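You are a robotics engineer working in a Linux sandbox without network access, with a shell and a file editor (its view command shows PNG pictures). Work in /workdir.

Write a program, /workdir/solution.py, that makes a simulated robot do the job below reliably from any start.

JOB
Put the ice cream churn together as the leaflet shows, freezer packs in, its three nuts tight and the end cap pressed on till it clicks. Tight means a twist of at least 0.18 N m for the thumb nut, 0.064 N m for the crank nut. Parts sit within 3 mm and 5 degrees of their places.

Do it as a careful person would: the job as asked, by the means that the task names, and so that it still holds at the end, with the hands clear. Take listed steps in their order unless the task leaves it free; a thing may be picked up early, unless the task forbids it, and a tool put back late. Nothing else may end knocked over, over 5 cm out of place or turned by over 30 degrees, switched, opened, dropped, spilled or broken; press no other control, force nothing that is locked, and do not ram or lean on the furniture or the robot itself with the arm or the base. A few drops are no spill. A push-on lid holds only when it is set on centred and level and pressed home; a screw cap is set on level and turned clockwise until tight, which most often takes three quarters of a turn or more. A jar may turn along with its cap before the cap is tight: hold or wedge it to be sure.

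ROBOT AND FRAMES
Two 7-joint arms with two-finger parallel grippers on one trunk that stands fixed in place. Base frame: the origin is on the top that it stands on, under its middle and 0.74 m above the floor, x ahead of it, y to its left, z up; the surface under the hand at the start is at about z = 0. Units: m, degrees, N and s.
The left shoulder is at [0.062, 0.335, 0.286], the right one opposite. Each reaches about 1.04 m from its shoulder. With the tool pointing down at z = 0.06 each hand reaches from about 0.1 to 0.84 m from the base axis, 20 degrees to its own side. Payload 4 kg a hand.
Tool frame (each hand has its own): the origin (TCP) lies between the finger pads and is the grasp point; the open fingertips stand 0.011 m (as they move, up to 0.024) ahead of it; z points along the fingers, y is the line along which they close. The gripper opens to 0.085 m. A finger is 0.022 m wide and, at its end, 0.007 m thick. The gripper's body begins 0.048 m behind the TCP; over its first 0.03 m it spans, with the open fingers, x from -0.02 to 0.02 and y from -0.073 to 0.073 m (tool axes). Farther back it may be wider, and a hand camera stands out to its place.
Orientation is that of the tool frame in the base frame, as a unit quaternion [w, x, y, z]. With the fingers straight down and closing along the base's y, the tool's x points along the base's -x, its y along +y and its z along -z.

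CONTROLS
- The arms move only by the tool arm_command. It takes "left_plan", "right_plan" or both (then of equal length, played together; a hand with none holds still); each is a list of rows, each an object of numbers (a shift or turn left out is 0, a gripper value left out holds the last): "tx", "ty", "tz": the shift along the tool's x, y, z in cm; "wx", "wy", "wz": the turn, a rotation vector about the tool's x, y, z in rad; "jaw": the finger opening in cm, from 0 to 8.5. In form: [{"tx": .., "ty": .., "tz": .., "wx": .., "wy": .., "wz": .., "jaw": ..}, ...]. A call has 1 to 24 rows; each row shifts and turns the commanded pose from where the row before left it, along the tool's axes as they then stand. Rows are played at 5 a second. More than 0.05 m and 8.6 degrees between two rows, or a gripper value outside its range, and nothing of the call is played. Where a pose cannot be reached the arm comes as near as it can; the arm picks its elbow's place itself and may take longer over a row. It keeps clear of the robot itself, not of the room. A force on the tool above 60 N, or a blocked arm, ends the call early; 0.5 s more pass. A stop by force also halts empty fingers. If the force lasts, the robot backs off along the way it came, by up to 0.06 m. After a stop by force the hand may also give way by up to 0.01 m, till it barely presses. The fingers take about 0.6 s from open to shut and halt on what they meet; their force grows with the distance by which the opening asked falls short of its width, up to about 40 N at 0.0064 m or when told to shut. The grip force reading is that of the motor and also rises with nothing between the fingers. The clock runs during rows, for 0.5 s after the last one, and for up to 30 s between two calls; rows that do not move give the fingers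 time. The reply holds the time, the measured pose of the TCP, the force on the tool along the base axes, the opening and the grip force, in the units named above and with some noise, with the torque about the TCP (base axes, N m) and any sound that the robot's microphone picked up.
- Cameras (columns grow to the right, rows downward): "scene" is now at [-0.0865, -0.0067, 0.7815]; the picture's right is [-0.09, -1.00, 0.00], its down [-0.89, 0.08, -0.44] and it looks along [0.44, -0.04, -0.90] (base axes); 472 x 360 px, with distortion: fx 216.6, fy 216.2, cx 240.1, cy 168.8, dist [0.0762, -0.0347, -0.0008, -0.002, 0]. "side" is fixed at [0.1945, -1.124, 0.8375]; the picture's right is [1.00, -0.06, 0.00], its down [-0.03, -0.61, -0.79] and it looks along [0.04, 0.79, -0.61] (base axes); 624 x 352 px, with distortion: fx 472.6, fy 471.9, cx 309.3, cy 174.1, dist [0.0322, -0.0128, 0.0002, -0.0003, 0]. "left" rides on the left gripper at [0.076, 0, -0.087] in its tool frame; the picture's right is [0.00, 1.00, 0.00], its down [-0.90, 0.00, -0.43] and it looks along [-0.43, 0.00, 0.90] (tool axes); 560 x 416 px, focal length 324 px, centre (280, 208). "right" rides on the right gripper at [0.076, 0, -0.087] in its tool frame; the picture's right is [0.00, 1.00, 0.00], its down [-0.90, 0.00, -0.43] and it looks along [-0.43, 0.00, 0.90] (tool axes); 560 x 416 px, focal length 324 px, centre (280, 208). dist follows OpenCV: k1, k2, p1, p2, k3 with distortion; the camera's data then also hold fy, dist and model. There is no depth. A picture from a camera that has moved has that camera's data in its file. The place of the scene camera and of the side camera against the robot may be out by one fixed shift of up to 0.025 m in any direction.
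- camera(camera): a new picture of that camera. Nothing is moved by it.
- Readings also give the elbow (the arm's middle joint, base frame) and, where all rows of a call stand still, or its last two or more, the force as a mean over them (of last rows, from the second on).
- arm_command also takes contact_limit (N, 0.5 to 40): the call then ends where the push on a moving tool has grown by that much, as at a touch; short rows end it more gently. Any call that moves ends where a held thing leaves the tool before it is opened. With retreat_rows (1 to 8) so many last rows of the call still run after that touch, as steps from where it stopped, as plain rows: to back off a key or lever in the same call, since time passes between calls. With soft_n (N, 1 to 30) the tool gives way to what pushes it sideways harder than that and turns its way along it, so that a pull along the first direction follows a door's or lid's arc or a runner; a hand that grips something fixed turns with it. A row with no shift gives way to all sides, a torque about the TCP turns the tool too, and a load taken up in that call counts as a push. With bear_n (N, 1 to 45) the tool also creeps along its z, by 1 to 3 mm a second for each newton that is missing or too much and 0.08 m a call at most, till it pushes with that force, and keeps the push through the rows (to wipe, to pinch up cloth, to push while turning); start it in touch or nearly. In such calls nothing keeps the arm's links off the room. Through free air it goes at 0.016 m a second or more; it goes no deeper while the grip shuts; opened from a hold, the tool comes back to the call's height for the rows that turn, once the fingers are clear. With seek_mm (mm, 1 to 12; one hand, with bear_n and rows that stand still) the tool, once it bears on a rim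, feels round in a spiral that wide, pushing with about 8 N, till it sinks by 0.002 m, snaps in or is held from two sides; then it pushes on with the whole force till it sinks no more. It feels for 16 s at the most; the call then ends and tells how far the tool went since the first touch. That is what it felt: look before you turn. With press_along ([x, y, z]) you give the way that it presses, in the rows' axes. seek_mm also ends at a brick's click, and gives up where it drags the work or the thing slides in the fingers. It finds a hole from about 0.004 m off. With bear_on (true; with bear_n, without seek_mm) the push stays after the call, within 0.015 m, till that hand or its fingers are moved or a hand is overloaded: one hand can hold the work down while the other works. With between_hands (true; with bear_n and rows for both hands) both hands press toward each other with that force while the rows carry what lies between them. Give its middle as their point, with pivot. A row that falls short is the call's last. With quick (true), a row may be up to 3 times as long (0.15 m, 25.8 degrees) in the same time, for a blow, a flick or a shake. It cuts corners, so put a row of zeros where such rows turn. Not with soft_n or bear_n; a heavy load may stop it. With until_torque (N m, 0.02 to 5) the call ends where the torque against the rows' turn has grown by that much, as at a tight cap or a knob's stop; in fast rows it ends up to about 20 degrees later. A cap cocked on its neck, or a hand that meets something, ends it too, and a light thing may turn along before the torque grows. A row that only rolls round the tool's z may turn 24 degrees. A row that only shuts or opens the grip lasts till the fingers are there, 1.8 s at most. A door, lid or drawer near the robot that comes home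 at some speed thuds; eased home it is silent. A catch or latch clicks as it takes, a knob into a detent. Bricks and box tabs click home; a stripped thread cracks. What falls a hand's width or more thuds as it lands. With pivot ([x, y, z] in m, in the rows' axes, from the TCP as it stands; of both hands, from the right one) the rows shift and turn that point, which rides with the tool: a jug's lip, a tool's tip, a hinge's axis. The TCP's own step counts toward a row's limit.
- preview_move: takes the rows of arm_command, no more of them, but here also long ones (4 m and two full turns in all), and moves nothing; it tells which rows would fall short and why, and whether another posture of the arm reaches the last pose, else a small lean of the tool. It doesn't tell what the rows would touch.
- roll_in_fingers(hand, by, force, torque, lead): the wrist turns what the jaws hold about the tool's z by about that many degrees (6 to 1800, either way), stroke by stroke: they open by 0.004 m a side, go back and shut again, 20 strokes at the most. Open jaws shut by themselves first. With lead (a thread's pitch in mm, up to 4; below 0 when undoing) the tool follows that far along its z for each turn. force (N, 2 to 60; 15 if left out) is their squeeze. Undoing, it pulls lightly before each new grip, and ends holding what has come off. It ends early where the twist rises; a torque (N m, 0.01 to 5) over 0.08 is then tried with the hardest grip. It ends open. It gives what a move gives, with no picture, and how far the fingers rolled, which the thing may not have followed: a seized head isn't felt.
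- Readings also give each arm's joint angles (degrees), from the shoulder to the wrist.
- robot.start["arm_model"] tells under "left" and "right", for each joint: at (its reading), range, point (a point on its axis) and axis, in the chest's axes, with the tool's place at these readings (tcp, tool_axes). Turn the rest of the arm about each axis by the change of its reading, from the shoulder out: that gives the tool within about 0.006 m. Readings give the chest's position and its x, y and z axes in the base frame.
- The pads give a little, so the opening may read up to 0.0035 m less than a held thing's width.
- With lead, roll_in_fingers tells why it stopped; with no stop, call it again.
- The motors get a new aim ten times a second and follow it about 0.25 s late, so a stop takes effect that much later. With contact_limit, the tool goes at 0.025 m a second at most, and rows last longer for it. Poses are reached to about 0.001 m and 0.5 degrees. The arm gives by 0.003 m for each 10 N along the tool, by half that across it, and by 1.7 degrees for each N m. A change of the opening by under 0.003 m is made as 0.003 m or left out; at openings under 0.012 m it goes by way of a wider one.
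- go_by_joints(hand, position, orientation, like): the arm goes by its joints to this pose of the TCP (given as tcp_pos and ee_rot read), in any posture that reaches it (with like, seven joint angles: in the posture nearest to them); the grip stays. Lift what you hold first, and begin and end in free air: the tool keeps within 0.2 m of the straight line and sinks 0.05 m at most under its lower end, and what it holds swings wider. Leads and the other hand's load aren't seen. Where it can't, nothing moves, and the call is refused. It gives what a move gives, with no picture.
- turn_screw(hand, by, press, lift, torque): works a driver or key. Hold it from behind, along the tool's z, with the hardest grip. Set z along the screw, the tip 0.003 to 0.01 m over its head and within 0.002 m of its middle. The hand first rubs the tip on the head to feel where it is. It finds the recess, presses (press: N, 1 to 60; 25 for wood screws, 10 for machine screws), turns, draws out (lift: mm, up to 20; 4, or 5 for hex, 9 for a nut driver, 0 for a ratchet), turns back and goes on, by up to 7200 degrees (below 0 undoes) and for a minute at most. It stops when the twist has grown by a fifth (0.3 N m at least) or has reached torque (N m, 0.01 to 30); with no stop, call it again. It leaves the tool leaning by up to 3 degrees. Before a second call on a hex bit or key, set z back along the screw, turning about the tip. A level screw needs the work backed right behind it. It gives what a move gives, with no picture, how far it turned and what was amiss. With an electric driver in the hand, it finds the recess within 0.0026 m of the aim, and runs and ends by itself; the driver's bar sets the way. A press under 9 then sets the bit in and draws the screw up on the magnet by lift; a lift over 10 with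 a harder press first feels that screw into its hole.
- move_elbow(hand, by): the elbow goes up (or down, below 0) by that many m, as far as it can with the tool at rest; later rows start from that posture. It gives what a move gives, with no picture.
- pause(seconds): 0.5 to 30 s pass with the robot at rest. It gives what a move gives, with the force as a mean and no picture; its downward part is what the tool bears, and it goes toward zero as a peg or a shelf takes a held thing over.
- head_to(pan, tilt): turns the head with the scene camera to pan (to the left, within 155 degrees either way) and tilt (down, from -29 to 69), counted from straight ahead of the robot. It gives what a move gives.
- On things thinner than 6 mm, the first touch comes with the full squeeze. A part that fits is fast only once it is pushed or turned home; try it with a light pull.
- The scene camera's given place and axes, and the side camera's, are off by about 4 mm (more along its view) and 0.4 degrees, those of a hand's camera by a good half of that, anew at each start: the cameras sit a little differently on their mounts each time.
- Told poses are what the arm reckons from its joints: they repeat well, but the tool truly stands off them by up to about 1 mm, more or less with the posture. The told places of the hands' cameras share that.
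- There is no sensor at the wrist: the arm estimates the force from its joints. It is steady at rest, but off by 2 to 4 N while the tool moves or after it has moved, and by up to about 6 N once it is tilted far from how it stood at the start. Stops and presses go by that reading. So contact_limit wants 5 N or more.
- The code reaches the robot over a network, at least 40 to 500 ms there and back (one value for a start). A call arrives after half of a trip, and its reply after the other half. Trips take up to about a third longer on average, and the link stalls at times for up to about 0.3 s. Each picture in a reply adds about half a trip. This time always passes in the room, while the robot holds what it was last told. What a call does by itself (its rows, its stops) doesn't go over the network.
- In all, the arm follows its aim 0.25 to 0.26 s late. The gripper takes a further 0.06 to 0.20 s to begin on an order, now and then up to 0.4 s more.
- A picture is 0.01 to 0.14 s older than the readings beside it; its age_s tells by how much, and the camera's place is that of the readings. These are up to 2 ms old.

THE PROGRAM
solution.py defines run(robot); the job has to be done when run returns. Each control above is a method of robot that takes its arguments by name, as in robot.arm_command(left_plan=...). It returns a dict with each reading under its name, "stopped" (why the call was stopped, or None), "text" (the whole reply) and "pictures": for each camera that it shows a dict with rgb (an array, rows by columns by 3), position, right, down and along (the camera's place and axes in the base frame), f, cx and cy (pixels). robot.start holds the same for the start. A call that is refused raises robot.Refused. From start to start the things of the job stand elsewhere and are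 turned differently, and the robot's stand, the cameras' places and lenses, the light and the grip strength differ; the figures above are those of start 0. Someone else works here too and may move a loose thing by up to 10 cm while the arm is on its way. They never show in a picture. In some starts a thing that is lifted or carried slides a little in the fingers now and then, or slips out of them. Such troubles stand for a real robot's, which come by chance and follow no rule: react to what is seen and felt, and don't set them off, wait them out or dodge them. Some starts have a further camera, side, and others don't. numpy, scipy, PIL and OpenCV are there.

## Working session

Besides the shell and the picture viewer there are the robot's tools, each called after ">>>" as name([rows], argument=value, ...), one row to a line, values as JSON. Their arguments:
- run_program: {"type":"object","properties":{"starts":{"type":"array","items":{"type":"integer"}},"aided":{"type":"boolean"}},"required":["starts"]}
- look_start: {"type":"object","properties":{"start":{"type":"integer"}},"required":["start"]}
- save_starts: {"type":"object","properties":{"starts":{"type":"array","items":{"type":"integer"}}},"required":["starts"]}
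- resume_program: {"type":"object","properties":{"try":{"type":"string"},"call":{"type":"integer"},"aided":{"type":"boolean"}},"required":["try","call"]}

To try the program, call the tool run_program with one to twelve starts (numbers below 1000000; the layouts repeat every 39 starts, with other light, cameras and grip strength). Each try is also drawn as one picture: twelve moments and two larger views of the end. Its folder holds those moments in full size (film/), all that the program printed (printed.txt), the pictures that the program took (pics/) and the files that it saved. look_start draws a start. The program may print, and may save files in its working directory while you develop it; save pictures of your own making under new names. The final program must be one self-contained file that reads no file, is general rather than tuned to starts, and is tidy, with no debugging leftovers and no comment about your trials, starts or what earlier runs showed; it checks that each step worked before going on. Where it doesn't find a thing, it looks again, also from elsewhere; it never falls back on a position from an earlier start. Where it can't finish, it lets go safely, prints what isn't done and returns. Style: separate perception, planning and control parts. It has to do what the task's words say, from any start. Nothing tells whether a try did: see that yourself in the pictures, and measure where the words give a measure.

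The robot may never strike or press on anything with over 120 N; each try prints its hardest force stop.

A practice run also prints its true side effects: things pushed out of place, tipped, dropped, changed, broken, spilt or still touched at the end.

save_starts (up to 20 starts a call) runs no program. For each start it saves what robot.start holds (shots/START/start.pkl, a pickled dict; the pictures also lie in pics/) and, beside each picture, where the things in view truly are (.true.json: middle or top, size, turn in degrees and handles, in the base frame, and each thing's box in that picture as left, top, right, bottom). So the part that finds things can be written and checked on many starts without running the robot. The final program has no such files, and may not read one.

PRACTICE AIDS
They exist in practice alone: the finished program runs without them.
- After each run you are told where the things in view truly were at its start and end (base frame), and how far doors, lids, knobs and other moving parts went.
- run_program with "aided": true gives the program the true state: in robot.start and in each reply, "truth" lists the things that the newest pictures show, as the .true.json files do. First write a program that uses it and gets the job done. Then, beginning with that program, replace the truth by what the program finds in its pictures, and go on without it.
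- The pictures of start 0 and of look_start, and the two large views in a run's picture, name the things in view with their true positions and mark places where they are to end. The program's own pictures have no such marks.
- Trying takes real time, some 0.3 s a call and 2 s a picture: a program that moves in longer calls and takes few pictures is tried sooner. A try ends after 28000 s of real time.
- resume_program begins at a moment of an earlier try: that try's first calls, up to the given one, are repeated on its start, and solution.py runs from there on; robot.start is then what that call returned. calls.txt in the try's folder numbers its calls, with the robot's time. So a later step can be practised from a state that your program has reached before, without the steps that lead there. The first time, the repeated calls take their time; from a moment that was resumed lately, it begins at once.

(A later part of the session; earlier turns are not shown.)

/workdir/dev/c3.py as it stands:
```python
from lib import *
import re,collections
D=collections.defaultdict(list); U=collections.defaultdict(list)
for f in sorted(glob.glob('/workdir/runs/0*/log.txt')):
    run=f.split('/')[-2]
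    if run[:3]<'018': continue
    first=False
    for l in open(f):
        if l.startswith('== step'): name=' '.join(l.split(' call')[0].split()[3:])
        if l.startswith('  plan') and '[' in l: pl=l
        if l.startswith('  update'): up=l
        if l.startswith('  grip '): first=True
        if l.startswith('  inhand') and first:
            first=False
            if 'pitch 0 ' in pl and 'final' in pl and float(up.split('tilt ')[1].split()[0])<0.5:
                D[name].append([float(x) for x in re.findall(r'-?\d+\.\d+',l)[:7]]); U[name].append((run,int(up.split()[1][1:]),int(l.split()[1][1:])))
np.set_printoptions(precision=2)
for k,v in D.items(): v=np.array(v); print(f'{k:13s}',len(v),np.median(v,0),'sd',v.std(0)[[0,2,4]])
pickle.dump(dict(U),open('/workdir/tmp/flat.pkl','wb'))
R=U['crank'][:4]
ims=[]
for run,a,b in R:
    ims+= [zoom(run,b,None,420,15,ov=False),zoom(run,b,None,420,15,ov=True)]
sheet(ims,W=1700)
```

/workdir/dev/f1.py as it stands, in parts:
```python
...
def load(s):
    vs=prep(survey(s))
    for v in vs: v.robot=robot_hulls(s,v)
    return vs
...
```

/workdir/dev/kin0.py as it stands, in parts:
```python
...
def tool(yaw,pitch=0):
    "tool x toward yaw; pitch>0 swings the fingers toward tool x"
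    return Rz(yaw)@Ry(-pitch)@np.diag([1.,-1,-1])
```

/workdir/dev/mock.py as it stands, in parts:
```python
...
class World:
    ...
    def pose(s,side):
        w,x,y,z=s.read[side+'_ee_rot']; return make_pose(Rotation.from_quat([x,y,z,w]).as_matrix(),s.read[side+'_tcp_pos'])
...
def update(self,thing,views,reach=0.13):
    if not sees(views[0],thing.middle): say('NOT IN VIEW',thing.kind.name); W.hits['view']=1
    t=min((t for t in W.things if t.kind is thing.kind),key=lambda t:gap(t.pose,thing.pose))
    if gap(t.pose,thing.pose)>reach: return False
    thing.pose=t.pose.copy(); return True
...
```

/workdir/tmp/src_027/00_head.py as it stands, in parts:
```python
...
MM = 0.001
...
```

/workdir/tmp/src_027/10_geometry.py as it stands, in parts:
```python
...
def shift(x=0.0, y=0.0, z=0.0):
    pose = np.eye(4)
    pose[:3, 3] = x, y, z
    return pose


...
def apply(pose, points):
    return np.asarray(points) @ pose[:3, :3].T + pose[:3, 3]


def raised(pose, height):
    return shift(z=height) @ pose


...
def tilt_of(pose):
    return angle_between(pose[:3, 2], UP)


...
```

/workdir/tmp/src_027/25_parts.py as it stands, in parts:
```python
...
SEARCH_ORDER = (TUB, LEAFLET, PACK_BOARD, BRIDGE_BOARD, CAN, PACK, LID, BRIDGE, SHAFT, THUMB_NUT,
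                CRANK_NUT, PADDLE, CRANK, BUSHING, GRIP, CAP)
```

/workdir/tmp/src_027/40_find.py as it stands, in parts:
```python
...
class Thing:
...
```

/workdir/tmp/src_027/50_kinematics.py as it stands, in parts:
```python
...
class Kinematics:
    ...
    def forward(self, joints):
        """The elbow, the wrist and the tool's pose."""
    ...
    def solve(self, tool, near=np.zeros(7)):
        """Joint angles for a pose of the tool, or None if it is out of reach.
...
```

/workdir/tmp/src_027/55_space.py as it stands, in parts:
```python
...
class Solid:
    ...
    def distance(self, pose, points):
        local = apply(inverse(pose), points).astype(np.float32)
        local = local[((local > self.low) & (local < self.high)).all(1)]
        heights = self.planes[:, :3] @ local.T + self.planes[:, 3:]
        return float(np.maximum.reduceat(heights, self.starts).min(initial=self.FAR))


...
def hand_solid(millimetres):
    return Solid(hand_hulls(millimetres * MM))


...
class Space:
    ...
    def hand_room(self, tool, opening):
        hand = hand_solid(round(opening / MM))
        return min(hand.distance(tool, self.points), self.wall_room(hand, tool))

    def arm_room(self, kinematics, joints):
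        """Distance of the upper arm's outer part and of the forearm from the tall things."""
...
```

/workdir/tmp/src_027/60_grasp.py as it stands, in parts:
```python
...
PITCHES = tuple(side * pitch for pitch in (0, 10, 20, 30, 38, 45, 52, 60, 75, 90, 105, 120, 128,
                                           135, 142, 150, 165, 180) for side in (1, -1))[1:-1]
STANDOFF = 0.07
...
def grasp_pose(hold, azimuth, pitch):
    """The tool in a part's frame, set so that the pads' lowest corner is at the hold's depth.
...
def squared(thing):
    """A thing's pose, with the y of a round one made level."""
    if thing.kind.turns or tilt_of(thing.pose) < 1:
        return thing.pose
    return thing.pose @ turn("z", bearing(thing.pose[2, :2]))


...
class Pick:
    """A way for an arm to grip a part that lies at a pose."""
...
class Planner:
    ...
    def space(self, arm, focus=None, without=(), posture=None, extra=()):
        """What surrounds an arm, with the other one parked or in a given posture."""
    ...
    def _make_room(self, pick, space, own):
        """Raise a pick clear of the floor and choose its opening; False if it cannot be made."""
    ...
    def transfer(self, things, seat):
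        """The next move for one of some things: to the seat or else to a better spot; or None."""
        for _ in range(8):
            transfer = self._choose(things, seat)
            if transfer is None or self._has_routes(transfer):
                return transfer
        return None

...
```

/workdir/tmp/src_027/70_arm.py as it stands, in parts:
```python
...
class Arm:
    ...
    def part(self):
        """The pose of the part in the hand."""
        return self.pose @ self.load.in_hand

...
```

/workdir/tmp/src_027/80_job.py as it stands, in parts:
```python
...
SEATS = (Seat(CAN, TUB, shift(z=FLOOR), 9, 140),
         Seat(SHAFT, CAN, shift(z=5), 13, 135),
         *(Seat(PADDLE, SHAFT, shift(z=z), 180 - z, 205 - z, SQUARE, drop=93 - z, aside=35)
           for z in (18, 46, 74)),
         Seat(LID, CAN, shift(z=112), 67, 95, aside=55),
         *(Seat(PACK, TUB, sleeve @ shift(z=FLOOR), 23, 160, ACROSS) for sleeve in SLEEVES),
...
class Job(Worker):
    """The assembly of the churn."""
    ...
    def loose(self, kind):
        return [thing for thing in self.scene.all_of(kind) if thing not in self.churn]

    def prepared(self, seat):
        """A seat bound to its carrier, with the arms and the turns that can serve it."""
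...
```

View /workdir/runs/027_start117/film.png

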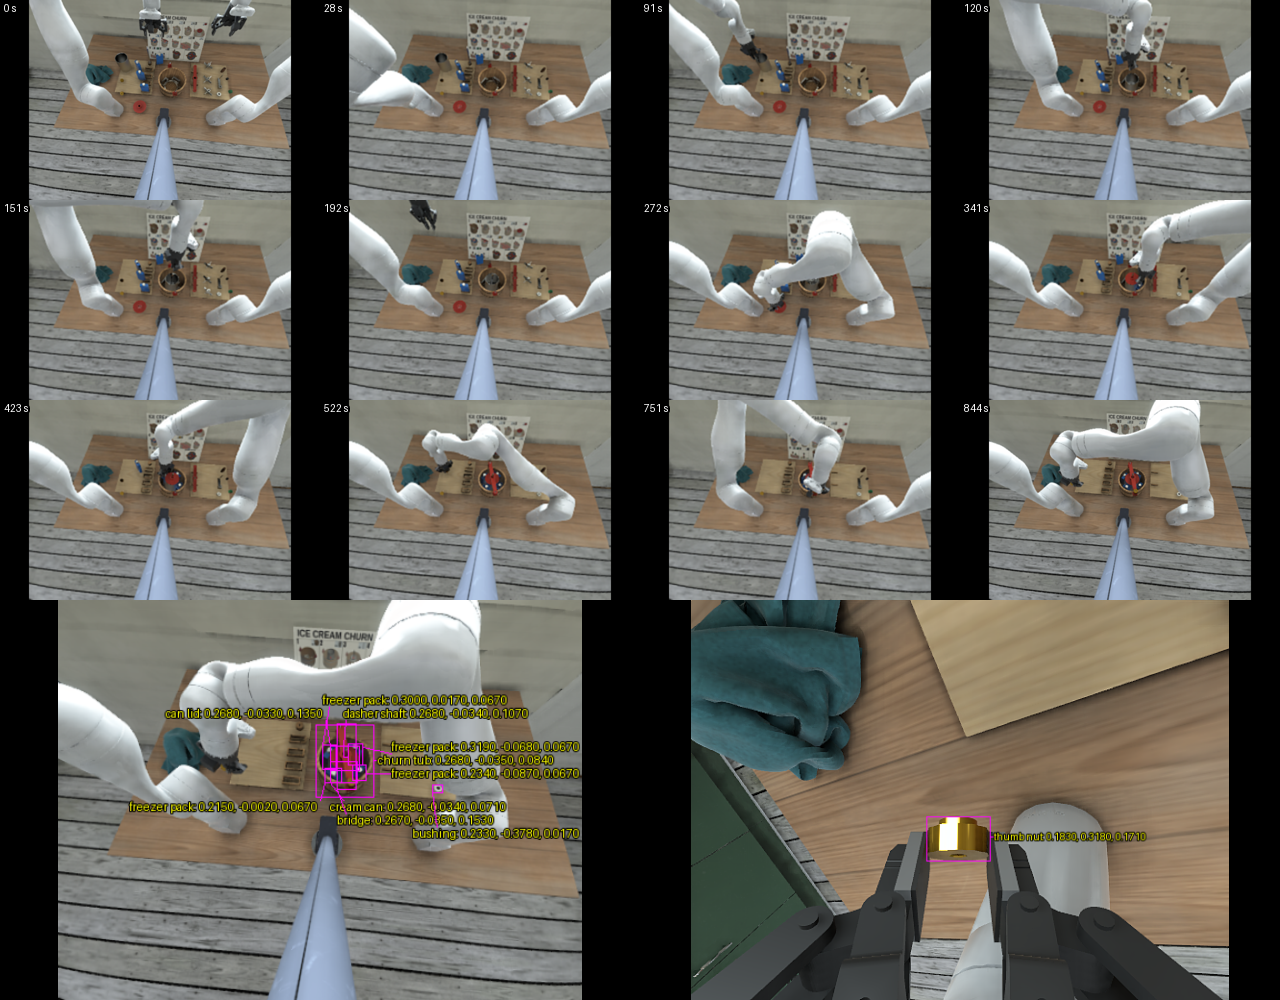

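```bash
cd /workdir; grep -l "would meet" runs/0{19,2}*/log.txt | while read f; do echo $f $(grep -c "would meet" $f) $(grep -o "would meet [a-z ]*" $f | sort | uniq -c); done; grep -h "out of reach" runs/0{19,2}*/log.txt | grep -v "would meet" | cut -c1-220 | head; cd dev; export OMP_NUM_THREADS=1 OPENBLAS_NUM_THREADS=1; head -20 f1.py; cat > g1.py <<'E'
from lib import *
import types
K={k.name:k for k in SEARCH_ORDER}
def state(run,name):
    st=pickle.load(open(f'/workdir/runs/{run}/state{name}.pkl','rb'))
    job=Job(types.SimpleNamespace(start=st['start']))
    job.scene.things+=[Thing(K[n],p,s) for n,p,s in st['things']]; job.churn=[job.scene.things[i] for i in st['churn']]
    job.scene.clutter,job.scene.table=st['clutter'],st['table']
    for a,d in zip(job.arms,st['arms']): a.camera.__dict__.update(d['cam']); a.readings=d['readings']
    return job
def teleport(arm,tool,w=None):
    q=arm.kinematics.solve(tool); r=dict(arm.readings); x,y,z,ww=Rotation.from_matrix(tool[:3,:3]).as_quat()
    r[arm.side+'_ee_rot']=[ww,x,y,z]; r[arm.side+'_tcp_pos']=tool[:3,3]; r[arm.side+'_joint angles']=q
    if w is not None: r[arm.side+'_width']=w
    arm.readings=r
if __name__=='__main__':
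  for run,nm in (('027_start117','13r'),('027_start145','12r')):
    job=state(run,nm); L,R=job.arms
    print(run,'L',L.joints,L.parking_joints,L.readings['left_elbow'],'\n R',R.joints,R.kinematics.solve(R.pose),R.pose[:3,3],R.readings['right_elbow'], R.kinematics.forward(R.joints)[:2])
    sp=job.planner.space(R,posture=L.joints); print(sp.hand_room(R.pose,R.opening),sp.arm_room(R.kinematics,R.joints))
E
ls ../runs/027_start117/state* ../runs/027_start145/state12*; python g1.py; grep -n "LINK_RADIUS =" ../src/*.py; grep -n -A22 "def hand_hulls" ../src/*.py
```

```text
runs/027_start117/log.txt 44 44 would meet the other arm
runs/027_start145/log.txt 4 4 would meet the other arm
from c3 import *
KN={'churn tub':TUB,'cream can':CAN,'dasher shaft':SHAFT,'paddle':PADDLE,'can lid':LID,'freezer pack':PACK,'bridge':BRIDGE,'thumb nut':THUMB_NUT,'bushing':BUSHING,'crank':CRANK,'crank grip':GRIP}
def robot_hulls(s,v):
    d=pickle.load(open(f'/workdir/shots/{s}/start.pkl','rb')); H=list(MAST)
    for h in('left','right'):
        K=Kinematics(d['arm_model'][h],d['chest position']); H.append(rod(K.shoulder*[1,1,0],K.shoulder+[0,0,.06],0.056))
    return H+[h for b in gripper_bodies(v) for h in hulls_of(*b)]
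def load(s):
    vs=prep(survey(s))
    for v in vs: v.robot=robot_hulls(s,v)
    return vs
def cmp(s,t):
    T=[x for x in ALLT[s] if KN[x['name']] is t.kind]
    if not T: return ''
    x=min(T,key=lambda x:np.linalg.norm(t.middle-x['centre'])); e=(t.middle-x['centre'])*1000
    tl=x['tilt']; ye=wrap(yaw_of(t.pose)-x['yaw'],360/t.kind.turns) if t.kind.turns and tl<20 else 0
    bad=np.linalg.norm(e)>4 or abs(tilt_of(t.pose)-tl)>8 or abs(ye)>5
    if t.kind is THUMB_NUT and np.linalg.norm(e)>30: return ''
    return f"{'BAD' if bad else 'ok'} e{e.round(1)} tilt{tl} ye{ye:.0f}"
if __name__=='__main__':
../runs/027_start117/state01.pkl
../runs/027_start117/state02.pkl
../runs/027_start117/state03.pkl
../runs/027_start117/state04.pkl
../runs/027_start117/state05.pkl
../runs/027_start117/state06.pkl
../runs/027_start117/state07.pkl
../runs/027_start117/state08.pkl
../runs/027_start117/state09.pkl
../runs/027_start117/state10.pkl
../runs/027_start117/state11.pkl
../runs/027_start117/state12.pkl
../runs/027_start117/state13.pkl
../runs/027_start145/state12.pkl
../runs/027_start145/state12r.pkl
../src/20_shapes.py:57:LINK_RADIUS = 0.053
../src/20_shapes.py:47:def hand_hulls(opening):
../src/20_shapes.py-48-    """Convex pieces of a hand with its camera and wrist, in the tool frame."""
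../src/20_shapes.py-49-    housings = [block((30, 100), (-25, 25), (-125, -76)), block((-62, 0), (-25, 25), (-130, -82)),
../src/20_shapes.py-50-                block((0, 88), (-50, 50), (-190, -140)),
../src/20_shapes.py-51-                rod(-0.078 * UP, -0.2 * UP, 0.042), rod(-0.15 * UP, -0.36 * UP, 0.052)]
../src/20_shapes.py-52-    return gripper_shape(round(2 * opening / MM)).hulls + housings
../src/20_shapes.py-53-
../src/20_shapes.py-54-
../src/20_shapes.py-55-MAST = [rod(np.zeros(3), 0.1 * UP, 0.055, 8), block((-110, 0, 85), (-35, 0, 35), (70, 100, 135)),
../src/20_shapes.py-56-        rod(np.array([-0.02, 0, 0.1]), np.array([-0.1, 0, 0.85]), 0.05, 40)]
../src/20_shapes.py-57-LINK_RADIUS = 0.053Traceback (most recent call last):
  File "/workdir/dev/g1.py", line 18, in <module>
    job=state(run,nm); L,R=job.arms
  File "/workdir/dev/g1.py", line 5, in state
    st=pickle.load(open(f'/workdir/runs/{run}/state{name}.pkl','rb'))
                   ~~~~^^^^^^^^^^^^^^^^^^^^^^^^^^^^^^^^^^^^^^^^^^^^^
FileNotFoundError: [Errno 2] No such file or directory: '/workdir/runs/027_start117/state13r.pkl'
```

```bash
cd /workdir/dev; export OMP_NUM_THREADS=1 OPENBLAS_NUM_THREADS=1; cat > g2.py <<'E'
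from g1 import *
for run,nm,vv,zs in (('027_start117','13',58,0.171),('027_start145','12',52,None)):
    job=state(run,nm); L,R=job.arms; teleport(L,L.parking)
    d=pickle.load(open(f'/workdir/runs/{run}/v{vv:03d}.pkl','rb'))
    seat=job.prepared(SEATS[len(job.churn)-1]); teleport(R,d['tool'])
    tr=job.planner.transfer(job.loose(seat.kind),seat); p=tr.pick
    print(run,p.arm.side,p.tool[:3,3],p.tool[:3,2],'park',L.parking_joints,L.kinematics.forward(L.parking_joints)[:2])
    sp=job.planner.space(R,posture=L.joints)
    for r in np.arange(0,0.28,0.03):
        T=raised(p.tool,r); q=R.kinematics.solve(T); e,w,_=R.kinematics.forward(q)
        eL,wL,_=L.kinematics.forward(L.joints); s=L.kinematics.shoulder
        def dd(a,b,c,d):
            A=np.linspace(a,b,50);B=np.linspace(c,d,50); return np.linalg.norm(A[:,None]-B,axis=2).min()
        print(f'{T[2,3]:.3f}',q.round(0),w.round(3),'hand',round(sp.hand_room(T,0.025),3),'arm',round(sp.arm_room(R.kinematics,q),3),'fore-upper',round(dd(e,w,s,eL),3),'hand-upper',round(dd(T[:3,3],w,s,eL),3),'hand-base',round(dd(T[:3,3],w,s,s*[1,1,0]),3),'fore-fore',round(dd(e,w,eL,wL),3))
E
python g2.py
```

```text
027_start117 right [0.1751 0.3136 0.0326] [ 0.048   0.3545 -0.9338] park [-61.1391   7.7187   0.      84.7282   0.0049  87.5593  -0.8543] (array([0.0884, 0.3849, 0.7029]), array([0.24  , 0.66  , 0.6895]))
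0.033 [ 79.  52.  -0.  84.  -3.  23. -97.] [0.16  0.204 0.322] hand -0.0 arm 0.05 fore-upper 0.166 hand-upper 0.151 hand-base 0.116 fore-fore 0.397
0.063 [ 79.  49.  -0.  84.  -3.  27. -98.] [0.16  0.204 0.352] hand 0.006 arm 0.05 fore-upper 0.168 hand-upper 0.144 hand-base 0.116 fore-fore 0.384
0.093 [ 79.  46.  -0.  83.  -2.  30. -98.] [0.16  0.204 0.382] hand 0.007 arm 0.051 fore-upper 0.17 hand-upper 0.138 hand-base 0.116 fore-fore 0.369
0.123 [ 79.  44.  -0.  81.  -2.  34. -98.] [0.16  0.204 0.412] hand 0.007 arm 0.051 fore-upper 0.172 hand-upper 0.133 hand-base 0.116 fore-fore 0.349
0.153 [ 79.  41.  -0.  79.  -2.  38. -98.] [0.16  0.204 0.442] hand 0.007 arm 0.052 fore-upper 0.174 hand-upper 0.128 hand-base 0.116 fore-fore 0.326
0.183 [ 79.  39.  -0.  77.  -2.  43. -99.] [0.16  0.204 0.472] hand 0.007 arm 0.053 fore-upper 0.176 hand-upper 0.124 hand-base 0.116 fore-fore 0.302
0.213 [ 79.  38.  -0.  75.  -2.  47. -99.] [0.16  0.204 0.502] hand 0.007 arm 0.054 fore-upper 0.178 hand-upper 0.12 hand-base 0.116 fore-fore 0.28
0.243 [ 79.  36.  -0.  71.  -1.  52. -99.] [0.16  0.204 0.532] hand 0.006 arm 0.054 fore-upper 0.18 hand-upper 0.118 hand-base 0.116 fore-fore 0.259
0.273 [ 79.  35.  -0.  68.  -1.  56. -99.] [0.16  0.204 0.562] hand 0.006 arm 0.055 fore-upper 0.183 hand-upper 0.116 hand-base 0.116 fore-fore 0.241
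0.303 [ 79.  34.  -0.  64.  -1.  61. -99.] [0.16  0.204 0.592] hand 0.005 arm 0.055 fore-upper 0.185 hand-upper 0.115 hand-base 0.117 fore-fore 0.224
027_start145 right [0.0845 0.2216 0.0268] [-0.  0. -1.] park [-61.3254   7.7026   0.      84.6986  -0.0026  87.5891  -0.6804] (array([0.0893, 0.3844, 0.7027]), array([0.24  , 0.66  , 0.6895]))
0.027 [  87.   51.   -0.   82.    0.   47. -117.] [0.084 0.222 0.336] hand -0.0 arm 0.012 fore-upper 0.12 hand-upper 0.115 hand-base 0.115 fore-fore 0.379
0.057 [  87.   48.   -0.   81.    0.   51. -117.] [0.084 0.222 0.366] hand 0.014 arm 0.018 fore-upper 0.123 hand-upper 0.115 hand-base 0.115 fore-fore 0.363
0.087 [  87.   46.   -0.   80.    0.   54. -117.] [0.084 0.222 0.396] hand 0.014 arm 0.022 fore-upper 0.127 hand-upper 0.116 hand-base 0.115 fore-fore 0.344
0.117 [  87.   43.   -0.   78.    0.   58. -117.] [0.084 0.222 0.426] hand 0.014 arm 0.024 fore-upper 0.13 hand-upper 0.115 hand-base 0.115 fore-fore 0.321
0.147 [  87.   41.   -0.   76.    0.   62. -117.] [0.084 0.222 0.456] hand 0.013 arm 0.028 fore-upper 0.133 hand-upper 0.115 hand-base 0.115 fore-fore 0.295
0.177 [  87.   40.   -0.   74.    0.   67. -117.] [0.084 0.222 0.486] hand 0.013 arm 0.031 fore-upper 0.137 hand-upper 0.115 hand-base 0.115 fore-fore 0.271
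0.207 [  87.   38.   -0.   71.    0.   71. -117.] [0.084 0.222 0.516] hand 0.013 arm 0.034 fore-upper 0.14 hand-upper 0.116 hand-base 0.115 fore-fore 0.247
0.237 [  87.   37.   -0.   67.    0.   76. -117.] [0.084 0.222 0.546] hand 0.014 arm 0.038 fore-upper 0.143 hand-upper 0.115 hand-base 0.115 fore-fore 0.226
0.267 [  87.   36.   -0.   63.    0.   81. -117.] [0.084 0.222 0.576] hand 0.015 arm 0.041 fore-upper 0.147 hand-upper 0.115 hand-base 0.115 fore-fore 0.206
0.297 [  87.   35.   -0.   59.    0.   86. -117.] [0.084 0.222 0.606] hand 0.016 arm 0.044 fore-upper 0.15 hand-upper 0.116 hand-base 0.116 fore-fore 0.189
```

```bash
cd /workdir; awk '/^== step 10/{f=1} f' runs/027_start122/log.txt | head -8 | cut -c1-260; grep stock runs/027_start122/log.txt; ls -d runs/*_start{5,44,83,122}; for r in runs/*_start{5,44,83}; do echo $r; awk '/^== step 10/{f=1} /^== step 11/{f=0} f' $r/log.txt | grep -E "plan|TROUBLE|grip" | head -12| cut -c1-200; done; cd dev; export OMP_NUM_THREADS=1 OPENBLAS_NUM_THREADS=1; cat > g3.py <<'E'
from g1 import *
from collections import Counter
def why(job,t,verbose=True):
  pl=job.planner; part=squared(t); own=apply(part,t.kind.shape.fine); C=Counter()
  for arm in job.arms:
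    space=pl.space(arm,t.middle,[t])
    for hi,hold in enumerate(t.kind.holds):
      for az,pitch in itertools.product(hold.azimuths,PITCHES):
        tool=part@grasp_pose(hold,az,pitch); slope=180-tilt_of(tool)
        if slope>62 or abs(tool[2,1])>.45: continue
        qs=[arm.kinematics.solve(p) for p in(tool,tool@shift(z=-STANDOFF),raised(tool,.06))]
        if any(q is None for q in qs): C[arm.side,'ik']+=1; continue
        ar=min(space.arm_room(arm.kinematics,q) for q in qs)
        pk=Pick(arm,hold,pitch,part,tool); ok=pl._make_room(pk,space,own)
        C[arm.side,'ok' if ok else 'no']+=1
        if verbose: print(' ',arm.side,hi,az,pitch,f'slope {slope:.0f} ptp {np.ptp(qs,axis=0).max():.0f} arm {ar*1000:.0f} bite {pk.bite*1000}','hand',[round(space.hand_room(pk.tool@shift(z=-b),(hold.width+8)*MM)*1000) for b in(0,.02,.045,.07)],'own',round(hand_solid(round(hold.width+8)).distance(pk.tool,own)*1000),ok,round(pk.cost,1))
  print(C)
if __name__=='__main__':
  job=state(sys.argv[1],sys.argv[2]); seat=job.prepared(SEATS[len(job.churn)-1])
  for t in job.loose(seat.kind): print(t.middle,t.pose[:3,2],tilt_of(t.pose)); why(job,t)
E
python g3.py 027_start122 10; grep -n -A16 "^PACK" ../src/25_parts.py
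```

```text
== step 10 freezer pack call 218 t 415 real 650 rss 210
  plan NONE 0.7s
  TROUBLE 218 v42 the freezer pack cannot be gripped where it lies
== step 10 freezer pack call 218 t 415 real 651 rss 210
  plan NONE 0.7s
  TROUBLE 218 v42 the freezer pack cannot be gripped where it lies
== step 10 freezer pack call 218 t 415 real 651 rss 210
  plan NONE 0.7s
stock tub:0.84 leaflet:0.87 pack board:0.76 bridge board:0.76 can:0.92 freezer pack:0.81/91deg freezer pack:0.73 freezer pack:0.72 freezer pack:0.60 lid:0.93 bridge:0.74 shaft:0.76 thumb nut:0.88 thumb nut:0.88 crank nut:0.79 paddle:0.81/12deg paddle:0.78 paddle:0.76 crank:0.73 bushing:0.84/55deg crank grip:0.58 end cap:0.66/32deg
runs/007_start5
runs/010_start5
runs/013_start5
runs/018_start44
runs/027_start122
runs/007_start5
runs/010_start5
runs/013_start5
runs/018_start44
  plan right [147.4 278.2 10.2] pitch 75 hold 2 cost 18.9 to [530.2 -328.4 10.3] tilt 90 4.4s
  plan right [146.9 278.7 10.3] pitch 75 hold 2 cost 18 to [569.8 -431.6 10.0] tilt 90 3.1s
  grip 217 w 53.9 [-0.2 -0.1 0.0][-0.2 -0.2 -0.1]
  plan right [550.0 -380.0 9.9] pitch 60 hold 4 cost 10.5 to [550.0 -380.0 -0.5] tilt 0 1.9s
  plan right [550.7 -379.5 10.1] pitch 60 hold 4 cost 10.5 to [550.0 -380.0 -0.5] tilt 0 2.0s
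  grip 232 w 53.9 [0.2 0.2 0.2][-0.1 -0.1 0.0]
  plan right [550.0 -380.0 54.8] pitch 0 hold 0 cost 2.55 final 1.2s
  plan right [549.8 -380.2 54.8] pitch 0 hold 0 cost 1.58 final 1.1s
  grip 251 w 16.7 [0.1 0.1 -0.2][0.3 0.1 0.0]
runs/*_start83
[0.1469 0.279  0.0125] [-0.334  -0.9425 -0.0109] 90.62561616960818
  left 0 30 -38 slope 56 ptp 14 arm -48 bite [13.1839  2.8948] hand [-43, -43, -43, -38] own 2 False 0.0
  left 0 30 -45 slope 50 ptp 15 arm -50 bite [12.9302  3.182 ] hand [-45, -45, -45, -45] own 2 False 0.0
  left 0 30 -52 slope 45 ptp 16 arm -51 bite [12.4623  3.6765] hand [-34, -34, -42, -45] own 1 False 0.0
  left 0 165 38 slope 55 ptp 14 arm 45 bite [-7.4747 -8.991 ] hand [-12, -25, -23, -24] own 0 False 0.0
  left 0 165 45 slope 49 ptp 14 arm 50 bite [ 3.0896 -3.4458] hand [-9, -16, -24, -14] own 1 False 0.0
  left 0 165 52 slope 43 ptp 15 arm 51 bite [ 3.1504 -3.3345] hand [-1, -7, -7, -4] own 1 False 0.0
  left 0 165 60 slope 37 ptp 16 arm 51 bite [ 3.2093 -2.6052] hand [-5, -8, -8, -9] own 1 False 0.0
  left 0 180 30 slope 61 ptp 13 arm -11 bite [14.3646  2.8628] hand [-48, -46, -36, -38] own 2 False 0.0
  left 0 180 38 slope 53 ptp 14 arm -5 bite [14.3651  2.8948] hand [-29, -29, -25, -25] own 1 False 0.0
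  left 0 180 45 slope 46 ptp 15 arm 4 bite [14.0865  3.182 ] hand [-5, -18, -24, -21] own 2 False 0.0
  left 0 180 52 slope 39 ptp 16 arm 18 bite [9.0296 0.1443] hand [2, -10, -11, -6] own 1 False 0.0
  left 0 180 60 slope 31 ptp 18 arm 41 bite [9.0922 1.3189] hand [4, 1, 5, 6] own 2 False 16.1
  left 0 195 30 slope 61 ptp 13 arm -48 bite [14.2568  2.8628] hand [-47, -47, -46, -46] own 2 False 0.0
  left 0 195 38 slope 53 ptp 14 arm -51 bite [14.2575  2.8948] hand [-46, -46, -46, -47] own 2 False 0.0
  left 0 195 45 slope 46 ptp 15 arm -51 bite [13.9812  3.182 ] hand [-41, -41, -43, -43] own 2 False 0.0
  left 0 195 52 slope 40 ptp 16 arm -46 bite [13.4734  3.6765] hand [-26, -37, -45, -45] own 2 False 0.0
  left 0 210 38 slope 56 ptp 14 arm -48 bite [13.1839  2.8948] hand [-43, -43, -43, -38] own 2 False 0.0
  left 0 210 45 slope 50 ptp 15 arm -50 bite [12.9302  3.182 ] hand [-45, -45, -45, -45] own 2 False 0.0
  left 0 210 52 slope 45 ptp 16 arm -51 bite [12.4623  3.6765] hand [-34, -34, -42, -45] own 1 False 0.0
  left 0 345 -38 slope 55 ptp 14 arm 45 bite [ 3.0211 -3.0431] hand [-17, -17, -14, -9] own 0 False 0.0
  left 0 345 -45 slope 49 ptp 14 arm 50 bite [ 3.0896 -3.4458] hand [0, 2, 7, 3] own 1 False 0.0
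  left 0 345 -52 slope 43 ptp 15 arm 51 bite [ 3.1504 -3.3345] hand [-1, -2, -1, 0] own 1 False 0.0
  left 0 345 -60 slope 37 ptp 16 arm 51 bite [ 3.2093 -2.6052] hand [-5, -8, -8, -9] own 1 False 0.0
  left 0 345 -150 slope 62 ptp 14 arm 49 bite [-21.9009 -13.9583] hand [-4, 0, 3, 20] own 6 False 0.0
  left 2 180 30 slope 61 ptp 14 arm -9 bite [14.2991  8.059 ] hand [-44, -44, -44, -35] own 4 False 0.0
  left 2 180 38 slope 53 ptp 15 arm 0 bite [14.2996  7.6228] hand [-12, -12, -14, -25] own 4 False 0.0
  left 2 180 45 slope 46 ptp 16 arm 10 bite [7.491 2.882] hand [-1, 0, -4, -16] own 4 False 61.5
  left 2 180 52 slope 39 ptp 17 arm 27 bite [7.491  2.6934] hand [-1, -2, -2, 1] own 4 False 25.8
  left 4 0 -150 slope 60 ptp 15 arm 50 bite [-26.7262 -12.7444] hand [-6, -1, 3, 14] own 13 False 0.0
  left 4 180 30 slope 61 ptp 14 arm -7 bite [14.2991  8.059 ] hand [-33, -33, -33, -33] own 4 False 0.0
  left 4 180 38 slope 53 ptp 15 arm 3 bite [14.2996  7.6228] hand [1, -1, 2, -10] own 4 False 0.0
  left 4 180 45 slope 46 ptp 16 arm 16 bite [7.7639 3.0718] hand [-1, -2, -2, -1] own 4 False 25.7
  left 6 0 -142 slope 52 ptp 16 arm 50 bite [-8.4552 -6.4874] hand [-1, 3, 10, 21] own 2 False 0.0
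  left 6 0 -150 slope 60 ptp 15 arm 50 bite [-26.4532 -12.6061] hand [-1, 3, 14, 22] own 13 False 0.0
  left 6 180 30 slope 61 ptp 15 arm -6 bite [14.2991  8.059 ] hand [-22, -22, -22, -22] own -2 False 0.0
  left 6 180 38 slope 53 ptp 16 arm 6 bite [14.2996  7.6228] hand [-7, -2, -3, -2] own 1 False 0.0
  left 8 0 -135 slope 45 ptp 16 arm 51 bite [ 0.2771 -2.2934] hand [-3, -3, 9, 22] own 3 False 0.0
  left 8 0 -142 slope 52 ptp 15 arm 50 bite [-8.215  -6.3382] hand [-2, -1, 12, 23] own 2 False 0.0
  left 8 0 -150 slope 60 ptp 14 arm 50 bite [-26.213  -12.4843] hand [6, 10, 20, 28] own 13 False 0.0
  left 8 180 30 slope 61 ptp 15 arm -5 bite [14.2991  8.059 ] hand [-11, -11, -11, -11] own -4 False 0.0
  right 0 0 -45 slope 46 ptp 10 arm 4 bite [14.0865  3.182 ] hand [-2, -2, -2, 2] own 2 False 0.0
  right 0 0 -52 slope 39 ptp 11 arm 18 bite [9.0296 0.1443] hand [5, 6, 11, 15] own 1 False 0.0
  right 0 0 -60 slope 31 ptp 31 arm 40 bite [9.0922 1.3189] hand [4, 1, 5, 15] own 2 False 15.0
  right 0 0 -75 slope 17 ptp 9 arm 51 bite [9.1293 4.7759] hand [-1, -1, 0, 9] own 1 False 19.9
  right 0 0 -90 slope 6 ptp 8 arm 44 bite [8.1325 8.    ] hand [0, -2, 1, 9] own 2 False 22.0
  right 0 0 -105 slope 15 ptp 11 arm 20 bite [9.1293 5.0883] hand [-1, -2, 1, -2] own -4 False 24.9
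  right 0 15 -30 slope 61 ptp 11 arm -50 bite [14.2568  2.8628] hand [-47, -47, -46, -46] own 2 False 0.0
  right 0 15 -38 slope 53 ptp 10 arm -51 bite [14.2575  2.8948] hand [-46, -46, -46, -47] own 2 False 0.0
  right 0 15 -45 slope 46 ptp 10 arm -46 bite [13.9812  3.182 ] hand [-41, -41, -43, -43] own 2 False 0.0
  right 0 15 -52 slope 40 ptp 17 arm -51 bite [13.4734  3.6765] hand [-26, -37, -45, -45] own 2 False 0.0
  right 0 15 -60 slope 32 ptp 165 arm -31 bite [12.6474  4.4434] hand [-1, -8, -17, -26] own 1 False 0.0
  right 0 15 -75 slope 18 ptp 8 arm 7 bite [10.5594  6.2216] hand [-6, -7, -3, -5] own 1 False 0.0
  right 0 15 -90 slope 9 ptp 9 arm -17 bite [8.0725 8.    ] hand [-24, -19, -25, -22] own 2 False 0.0
  right 0 15 -105 slope 17 ptp 12 arm -47 bite [10.2264  6.2216] hand [-46, -46, -46, -46] own -4 False 0.0
  right 0 30 -38 slope 56 ptp 10 arm -51 bite [13.1839  2.8948] hand [-43, -43, -43, -38] own 2 False 0.0
  right 0 30 -45 slope 50 ptp 10 arm -52 bite [12.9302  3.182 ] hand [-45, -45, -45, -45] own 2 False 0.0
  right 0 30 -52 slope 45 ptp 13 arm -50 bite [12.4623  3.6765] hand [-34, -34, -42, -45] own 1 False 0.0
  right 0 30 -60 slope 38 ptp 13 arm -50 bite [11.7003  4.4434] hand [-4, -6, -8, -16] own 1 False 0.0
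  right 0 30 -75 slope 29 ptp 7 arm -49 bite [9.7723 6.2216] hand [-19, -15, -21, -17] own 1 False 0.0
  right 0 30 -90 slope 24 ptp 9 arm -22 bite [7.4744 8.    ] hand [-27, -27, -27, -26] own 2 False 0.0
  right 0 165 45 slope 49 ptp 12 arm 50 bite [ 3.0896 -3.4458] hand [-9, -16, -24, -14] own 1 False 0.0
  right 0 165 52 slope 43 ptp 10 arm 51 bite [ 3.1504 -3.3345] hand [-1, -7, -7, -4] own 1 False 0.0
  right 0 165 60 slope 37 ptp 20 arm 52 bite [ 3.2093 -2.6052] hand [-5, -8, -8, -9] own 1 False 0.0
  right 0 165 75 slope 26 ptp 15 arm 51 bite [3.2854 0.1768] hand [-8, -10, -10, -8] own 2 False 0.0
  right 0 165 90 slope 21 ptp 8 arm 50 bite [3.313  3.9472] hand [-11, -11, -9, -11] own 2 False 45.6
  right 0 195 45 slope 46 ptp 10 arm -46 bite [13.9812  3.182 ] hand [-41, -41, -43, -43] own 2 False 0.0
  right 0 195 52 slope 40 ptp 17 arm -51 bite [13.4734  3.6765] hand [-26, -37, -45, -45] own 2 False 0.0
  right 0 195 60 slope 32 ptp 206 arm -31 bite [12.6474  4.4434] hand [-1, -8, -17, -26] own 1 False 0.0
  right 0 195 75 slope 18 ptp 8 arm 7 bite [10.5594  6.2216] hand [10, 12, 17, 19] own 1 False 0.0
  right 0 195 90 slope 9 ptp 9 arm -17 bite [8.0725 8.    ] hand [-14, -14, -14, -14] own 2 False 0.0
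  right 0 195 105 slope 17 ptp 12 arm -47 bite [10.2264  6.2216] hand [-46, -46, -46, -46] own -4 False 0.0
  right 0 210 38 slope 56 ptp 10 arm -51 bite [13.1839  2.8948] hand [-43, -43, -43, -38] own 2 False 0.0
  right 0 210 45 slope 50 ptp 10 arm -52 bite [12.9302  3.182 ] hand [-45, -45, -45, -45] own 2 False 0.0
  right 0 210 52 slope 45 ptp 13 arm -50 bite [12.4623  3.6765] hand [-34, -34, -42, -45] own 1 False 0.0
  right 0 210 60 slope 38 ptp 13 arm -50 bite [11.7003  4.4434] hand [-4, -6, -8, -16] own 1 False 0.0
  right 0 210 75 slope 29 ptp 7 arm -49 bite [9.7723 6.2216] hand [-2, -2, 5, 8] own 1 False 0.0
  right 0 210 90 slope 24 ptp 9 arm -22 bite [7.4744 8.    ] hand [-27, -27, -27, -26] own 2 False 0.0
  right 0 345 -45 slope 49 ptp 12 arm 50 bite [ 3.0896 -3.4458] hand [0, 2, 7, 3] own 1 False 0.0
  right 0 345 -52 slope 43 ptp 10 arm 51 bite [ 3.1504 -3.3345] hand [-1, -2, -1, 0] own 1 False 0.0
  right 0 345 -60 slope 37 ptp 20 arm 52 bite [ 3.2093 -2.6052] hand [-5, -8, -8, -9] own 1 False 0.0
  right 0 345 -75 slope 26 ptp 15 arm 51 bite [3.2854 0.1768] hand [-8, -10, -10, -8] own 2 False 0.0
  right 0 345 -90 slope 21 ptp 8 arm 50 bite [3.313  3.9472] hand [-11, -11, -9, -11] own 2 False 43.5
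  right 0 345 -105 slope 25 ptp 10 arm 51 bite [3.2899 0.4445] hand [-6, -4, -7, -6] own -4 False 0.0
  right 2 0 -30 slope 61 ptp 15 arm -13 bite [14.2991  8.059 ] hand [-44, -44, -44, -35] own 4 False 0.0
  right 2 0 -38 slope 53 ptp 12 arm 0 bite [14.2996  7.6228] hand [-12, -12, -12, -12] own 4 False 0.0
  right 2 0 -45 slope 46 ptp 10 arm 10 bite [7.491 2.882] hand [-1, 0, 3, 5] own 4 False 26.1
  right 2 0 -52 slope 39 ptp 10 arm 27 bite [7.491  2.6934] hand [-1, -2, -2, 1] own 4 False 25.0
  right 2 0 -60 slope 31 ptp 101 arm 50 bite [12.6768  7.4434] hand [-2, -5, -5, -2] own 4 False 0.0
  right 2 0 -75 slope 17 ptp 9 arm 50 bite [7.491 4.822] hand [-2, -5, -6, -2] own 4 False 28.7
  right 2 0 -90 slope 6 ptp 8 arm 30 bite [7.491 7.427] hand [-4, -4, -2, 0] own 4 False 25.6
  right 2 0 -105 slope 15 ptp 11 arm 21 bite [7.491  4.9993] hand [-6, -4, -8, -11] own 4 False 42.8
  right 4 0 -30 slope 61 ptp 14 arm -8 bite [14.2991  8.059 ] hand [-33, -33, -33, -33] own 4 False 0.0
  right 4 0 -38 slope 53 ptp 12 arm 3 bite [14.2996  7.6228] hand [1, -1, 2, 3] own 4 False 0.0
  right 4 0 -45 slope 46 ptp 10 arm 16 bite [7.7639 3.0718] hand [-1, -2, -2, -1] own 4 False 25.0
  right 4 0 -52 slope 39 ptp 10 arm 40 bite [7.7639 2.9056] hand [-1, -4, -6, -4] own 4 False 30.3
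  right 4 0 -60 slope 31 ptp 82 arm 50 bite [12.6768  7.4434] hand [-3, -3, -5, -6] own 4 False 0.0
  right 4 0 -75 slope 17 ptp 8 arm 50 bite [7.7639 5.0836] hand [-6, -4, -2, 2] own 4 False 30.9
  right 4 0 -90 slope 6 ptp 8 arm 23 bite [7.7639 7.6986] hand [-5, -4, -4, -4] own 4 False 26.3
  right 6 0 -30 slope 61 ptp 14 arm -6 bite [14.2991  8.059 ] hand [-22, -22, -22, -22] own -2 False 0.0
  right 6 0 -38 slope 53 ptp 11 arm 6 bite [14.2996  7.6228] hand [-7, -2, -3, -2] own 1 False 0.0
  right 6 0 -45 slope 46 ptp 10 arm 29 bite [8.0369 3.2617] hand [-7, -3, -3, -6] own 4 False 33.2
  right 6 0 -52 slope 39 ptp 10 arm 49 bite [8.0369 3.1177] hand [-7, -5, -6, -7] own 4 False 32.8
  right 6 0 -60 slope 31 ptp 70 arm 50 bite [12.6768  7.4434] hand [-8, -5, -4, -6] own 4 False 0.0
  right 6 0 -75 slope 17 ptp 8 arm 44 bite [5.9329 3.3294] hand [-7, -8, -5, 0] own 4 False 29.0
  right 6 0 -90 slope 6 ptp 8 arm 19 bite [0.2771 0.2512] hand [-2, -2, -2, -2] own 4 False 0.0
  right 6 180 60 slope 31 ptp 310 arm 50 bite [12.6768  7.4434] hand [-8, -5, -4, -6] own 4 False 0.0
  right 8 0 -30 slope 61 ptp 13 arm -5 bite [14.2991  8.059 ] hand [-11, -11, -11, -11] own -1 False 0.0
  right 8 0 -38 slope 53 ptp 12 arm 17 bite [ 0.2771 -0.8441] hand [-10, -7, -2, -6] own 3 False 0.0
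  right 8 0 -45 slope 46 ptp 10 arm 41 bite [ 0.2771 -2.1364] hand [-7, -7, -3, -5] own 3 False 0.0
  right 8 0 -52 slope 39 ptp 14 arm 49 bite [ 0.2771 -2.9127] hand [-5, -7, -3, -2] own 3 False 0.0
  right 8 0 -60 slope 31 ptp 19 arm 50 bite [ 0.2771 -3.1707] hand [-4, -7, -5, 0] own 3 False 0.0
  right 8 0 -75 slope 17 ptp 8 arm 36 bite [ 0.2771 -2.0888] hand [-8, -5, -9, -11] own 3 False 0.0
  right 8 0 -90 slope 6 ptp 7 arm 21 bite [0.2771 0.2512] hand [-4, -4, -5, -5] own 4 False 0.0
  right 8 180 60 slope 31 ptp 19 arm 50 bite [ 0.2771 -3.1707] hand [-4, -7, -5, 0] own 3 False 0.0
Counter({('left', 'ik'): 162, ('right', 'ik'): 128, ('right', 'no'): 74, ('left', 'no'): 40})
182:PACK = Kind("freezer pack", draw_pack(), "blue", 2, 4,
183-            (ON_SIDE, ON_END, turn("x", 45), turn("y", 45)),
184-            (Hold((0, 0, 103), 16.9, 6, 20),
185-             *(Hold((0, 0, z), width, 12, None, azimuths) for z in (80, 55, 30, 8)
186-               for width, azimuths in ((20.8, ACROSS), (54, ALONG)))),
187-            Shape().box((27, 10.4), 0, 95.8).finish(3))
188-BRIDGE = Kind("bridge", draw_bridge(), "red", 2, perches=(18,),
189-              holds=(Hold((0, 0, 4), 38, 7, 38, ACROSS),
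190-                     *(Hold((x, 0, 4), 24, 7, None, ACROSS) for x in (38, -38))))
191-THUMB_NUT = Kind("thumb nut", draw_collar(3.7, 8.1, 4, 12.8, 14), "yellow", 0, 2, TUMBLED,
192-                 (Hold((0, 0, 9), 26, 6, 0),))
193-BUSHING = Kind("bushing", draw_collar(6, 9, 8.2, 14, 18), "pale", 0, 1, TUMBLED,
194-               (Hold((0, 0, 13.5), 28, 4, 30),))
195-CRANK = Kind("crank", draw_crank(), "pale", 1,
196-             rests=tuple(turn("x", angle) for angle in (20, -20, 92, -92)),
197-             holds=(Hold((0, 0, 9), 22.4, 6.5, 30, ACROSS), Hold((70, 0, 36), 7.8, 12)))
198-GRIP = Kind("crank grip", draw_grip(), "brown", rests=(ON_SIDE,),
--
206:PACK_BOARD = Kind("pack board", draw_pack_board(), "plywood", 1, loose=False)
207-BRIDGE_BOARD = Kind("bridge board", draw_bridge_board(), "plywood", 1, loose=False)
208-LEAFLET = Kind("leaflet", draw_leaflet(), "print", 2, loose=False)
209-BOARDS = (PACK_BOARD, BRIDGE_BOARD)
210-SEARCH_ORDER = (TUB, LEAFLET, PACK_BOARD, BRIDGE_BOARD, CAN, PACK, LID, BRIDGE, SHAFT, THUMB_NUT,
211-                CRANK_NUT, PADDLE, CRANK, BUSHING, GRIP, CAP)ls: cannot access 'runs/*_start83': No such file or directory
awk: fatal: cannot open file `runs/007_start5/log.txt' for reading: No such file or directory
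awk: fatal: cannot open file `runs/*_start83/log.txt' for reading: No such file or directory
```

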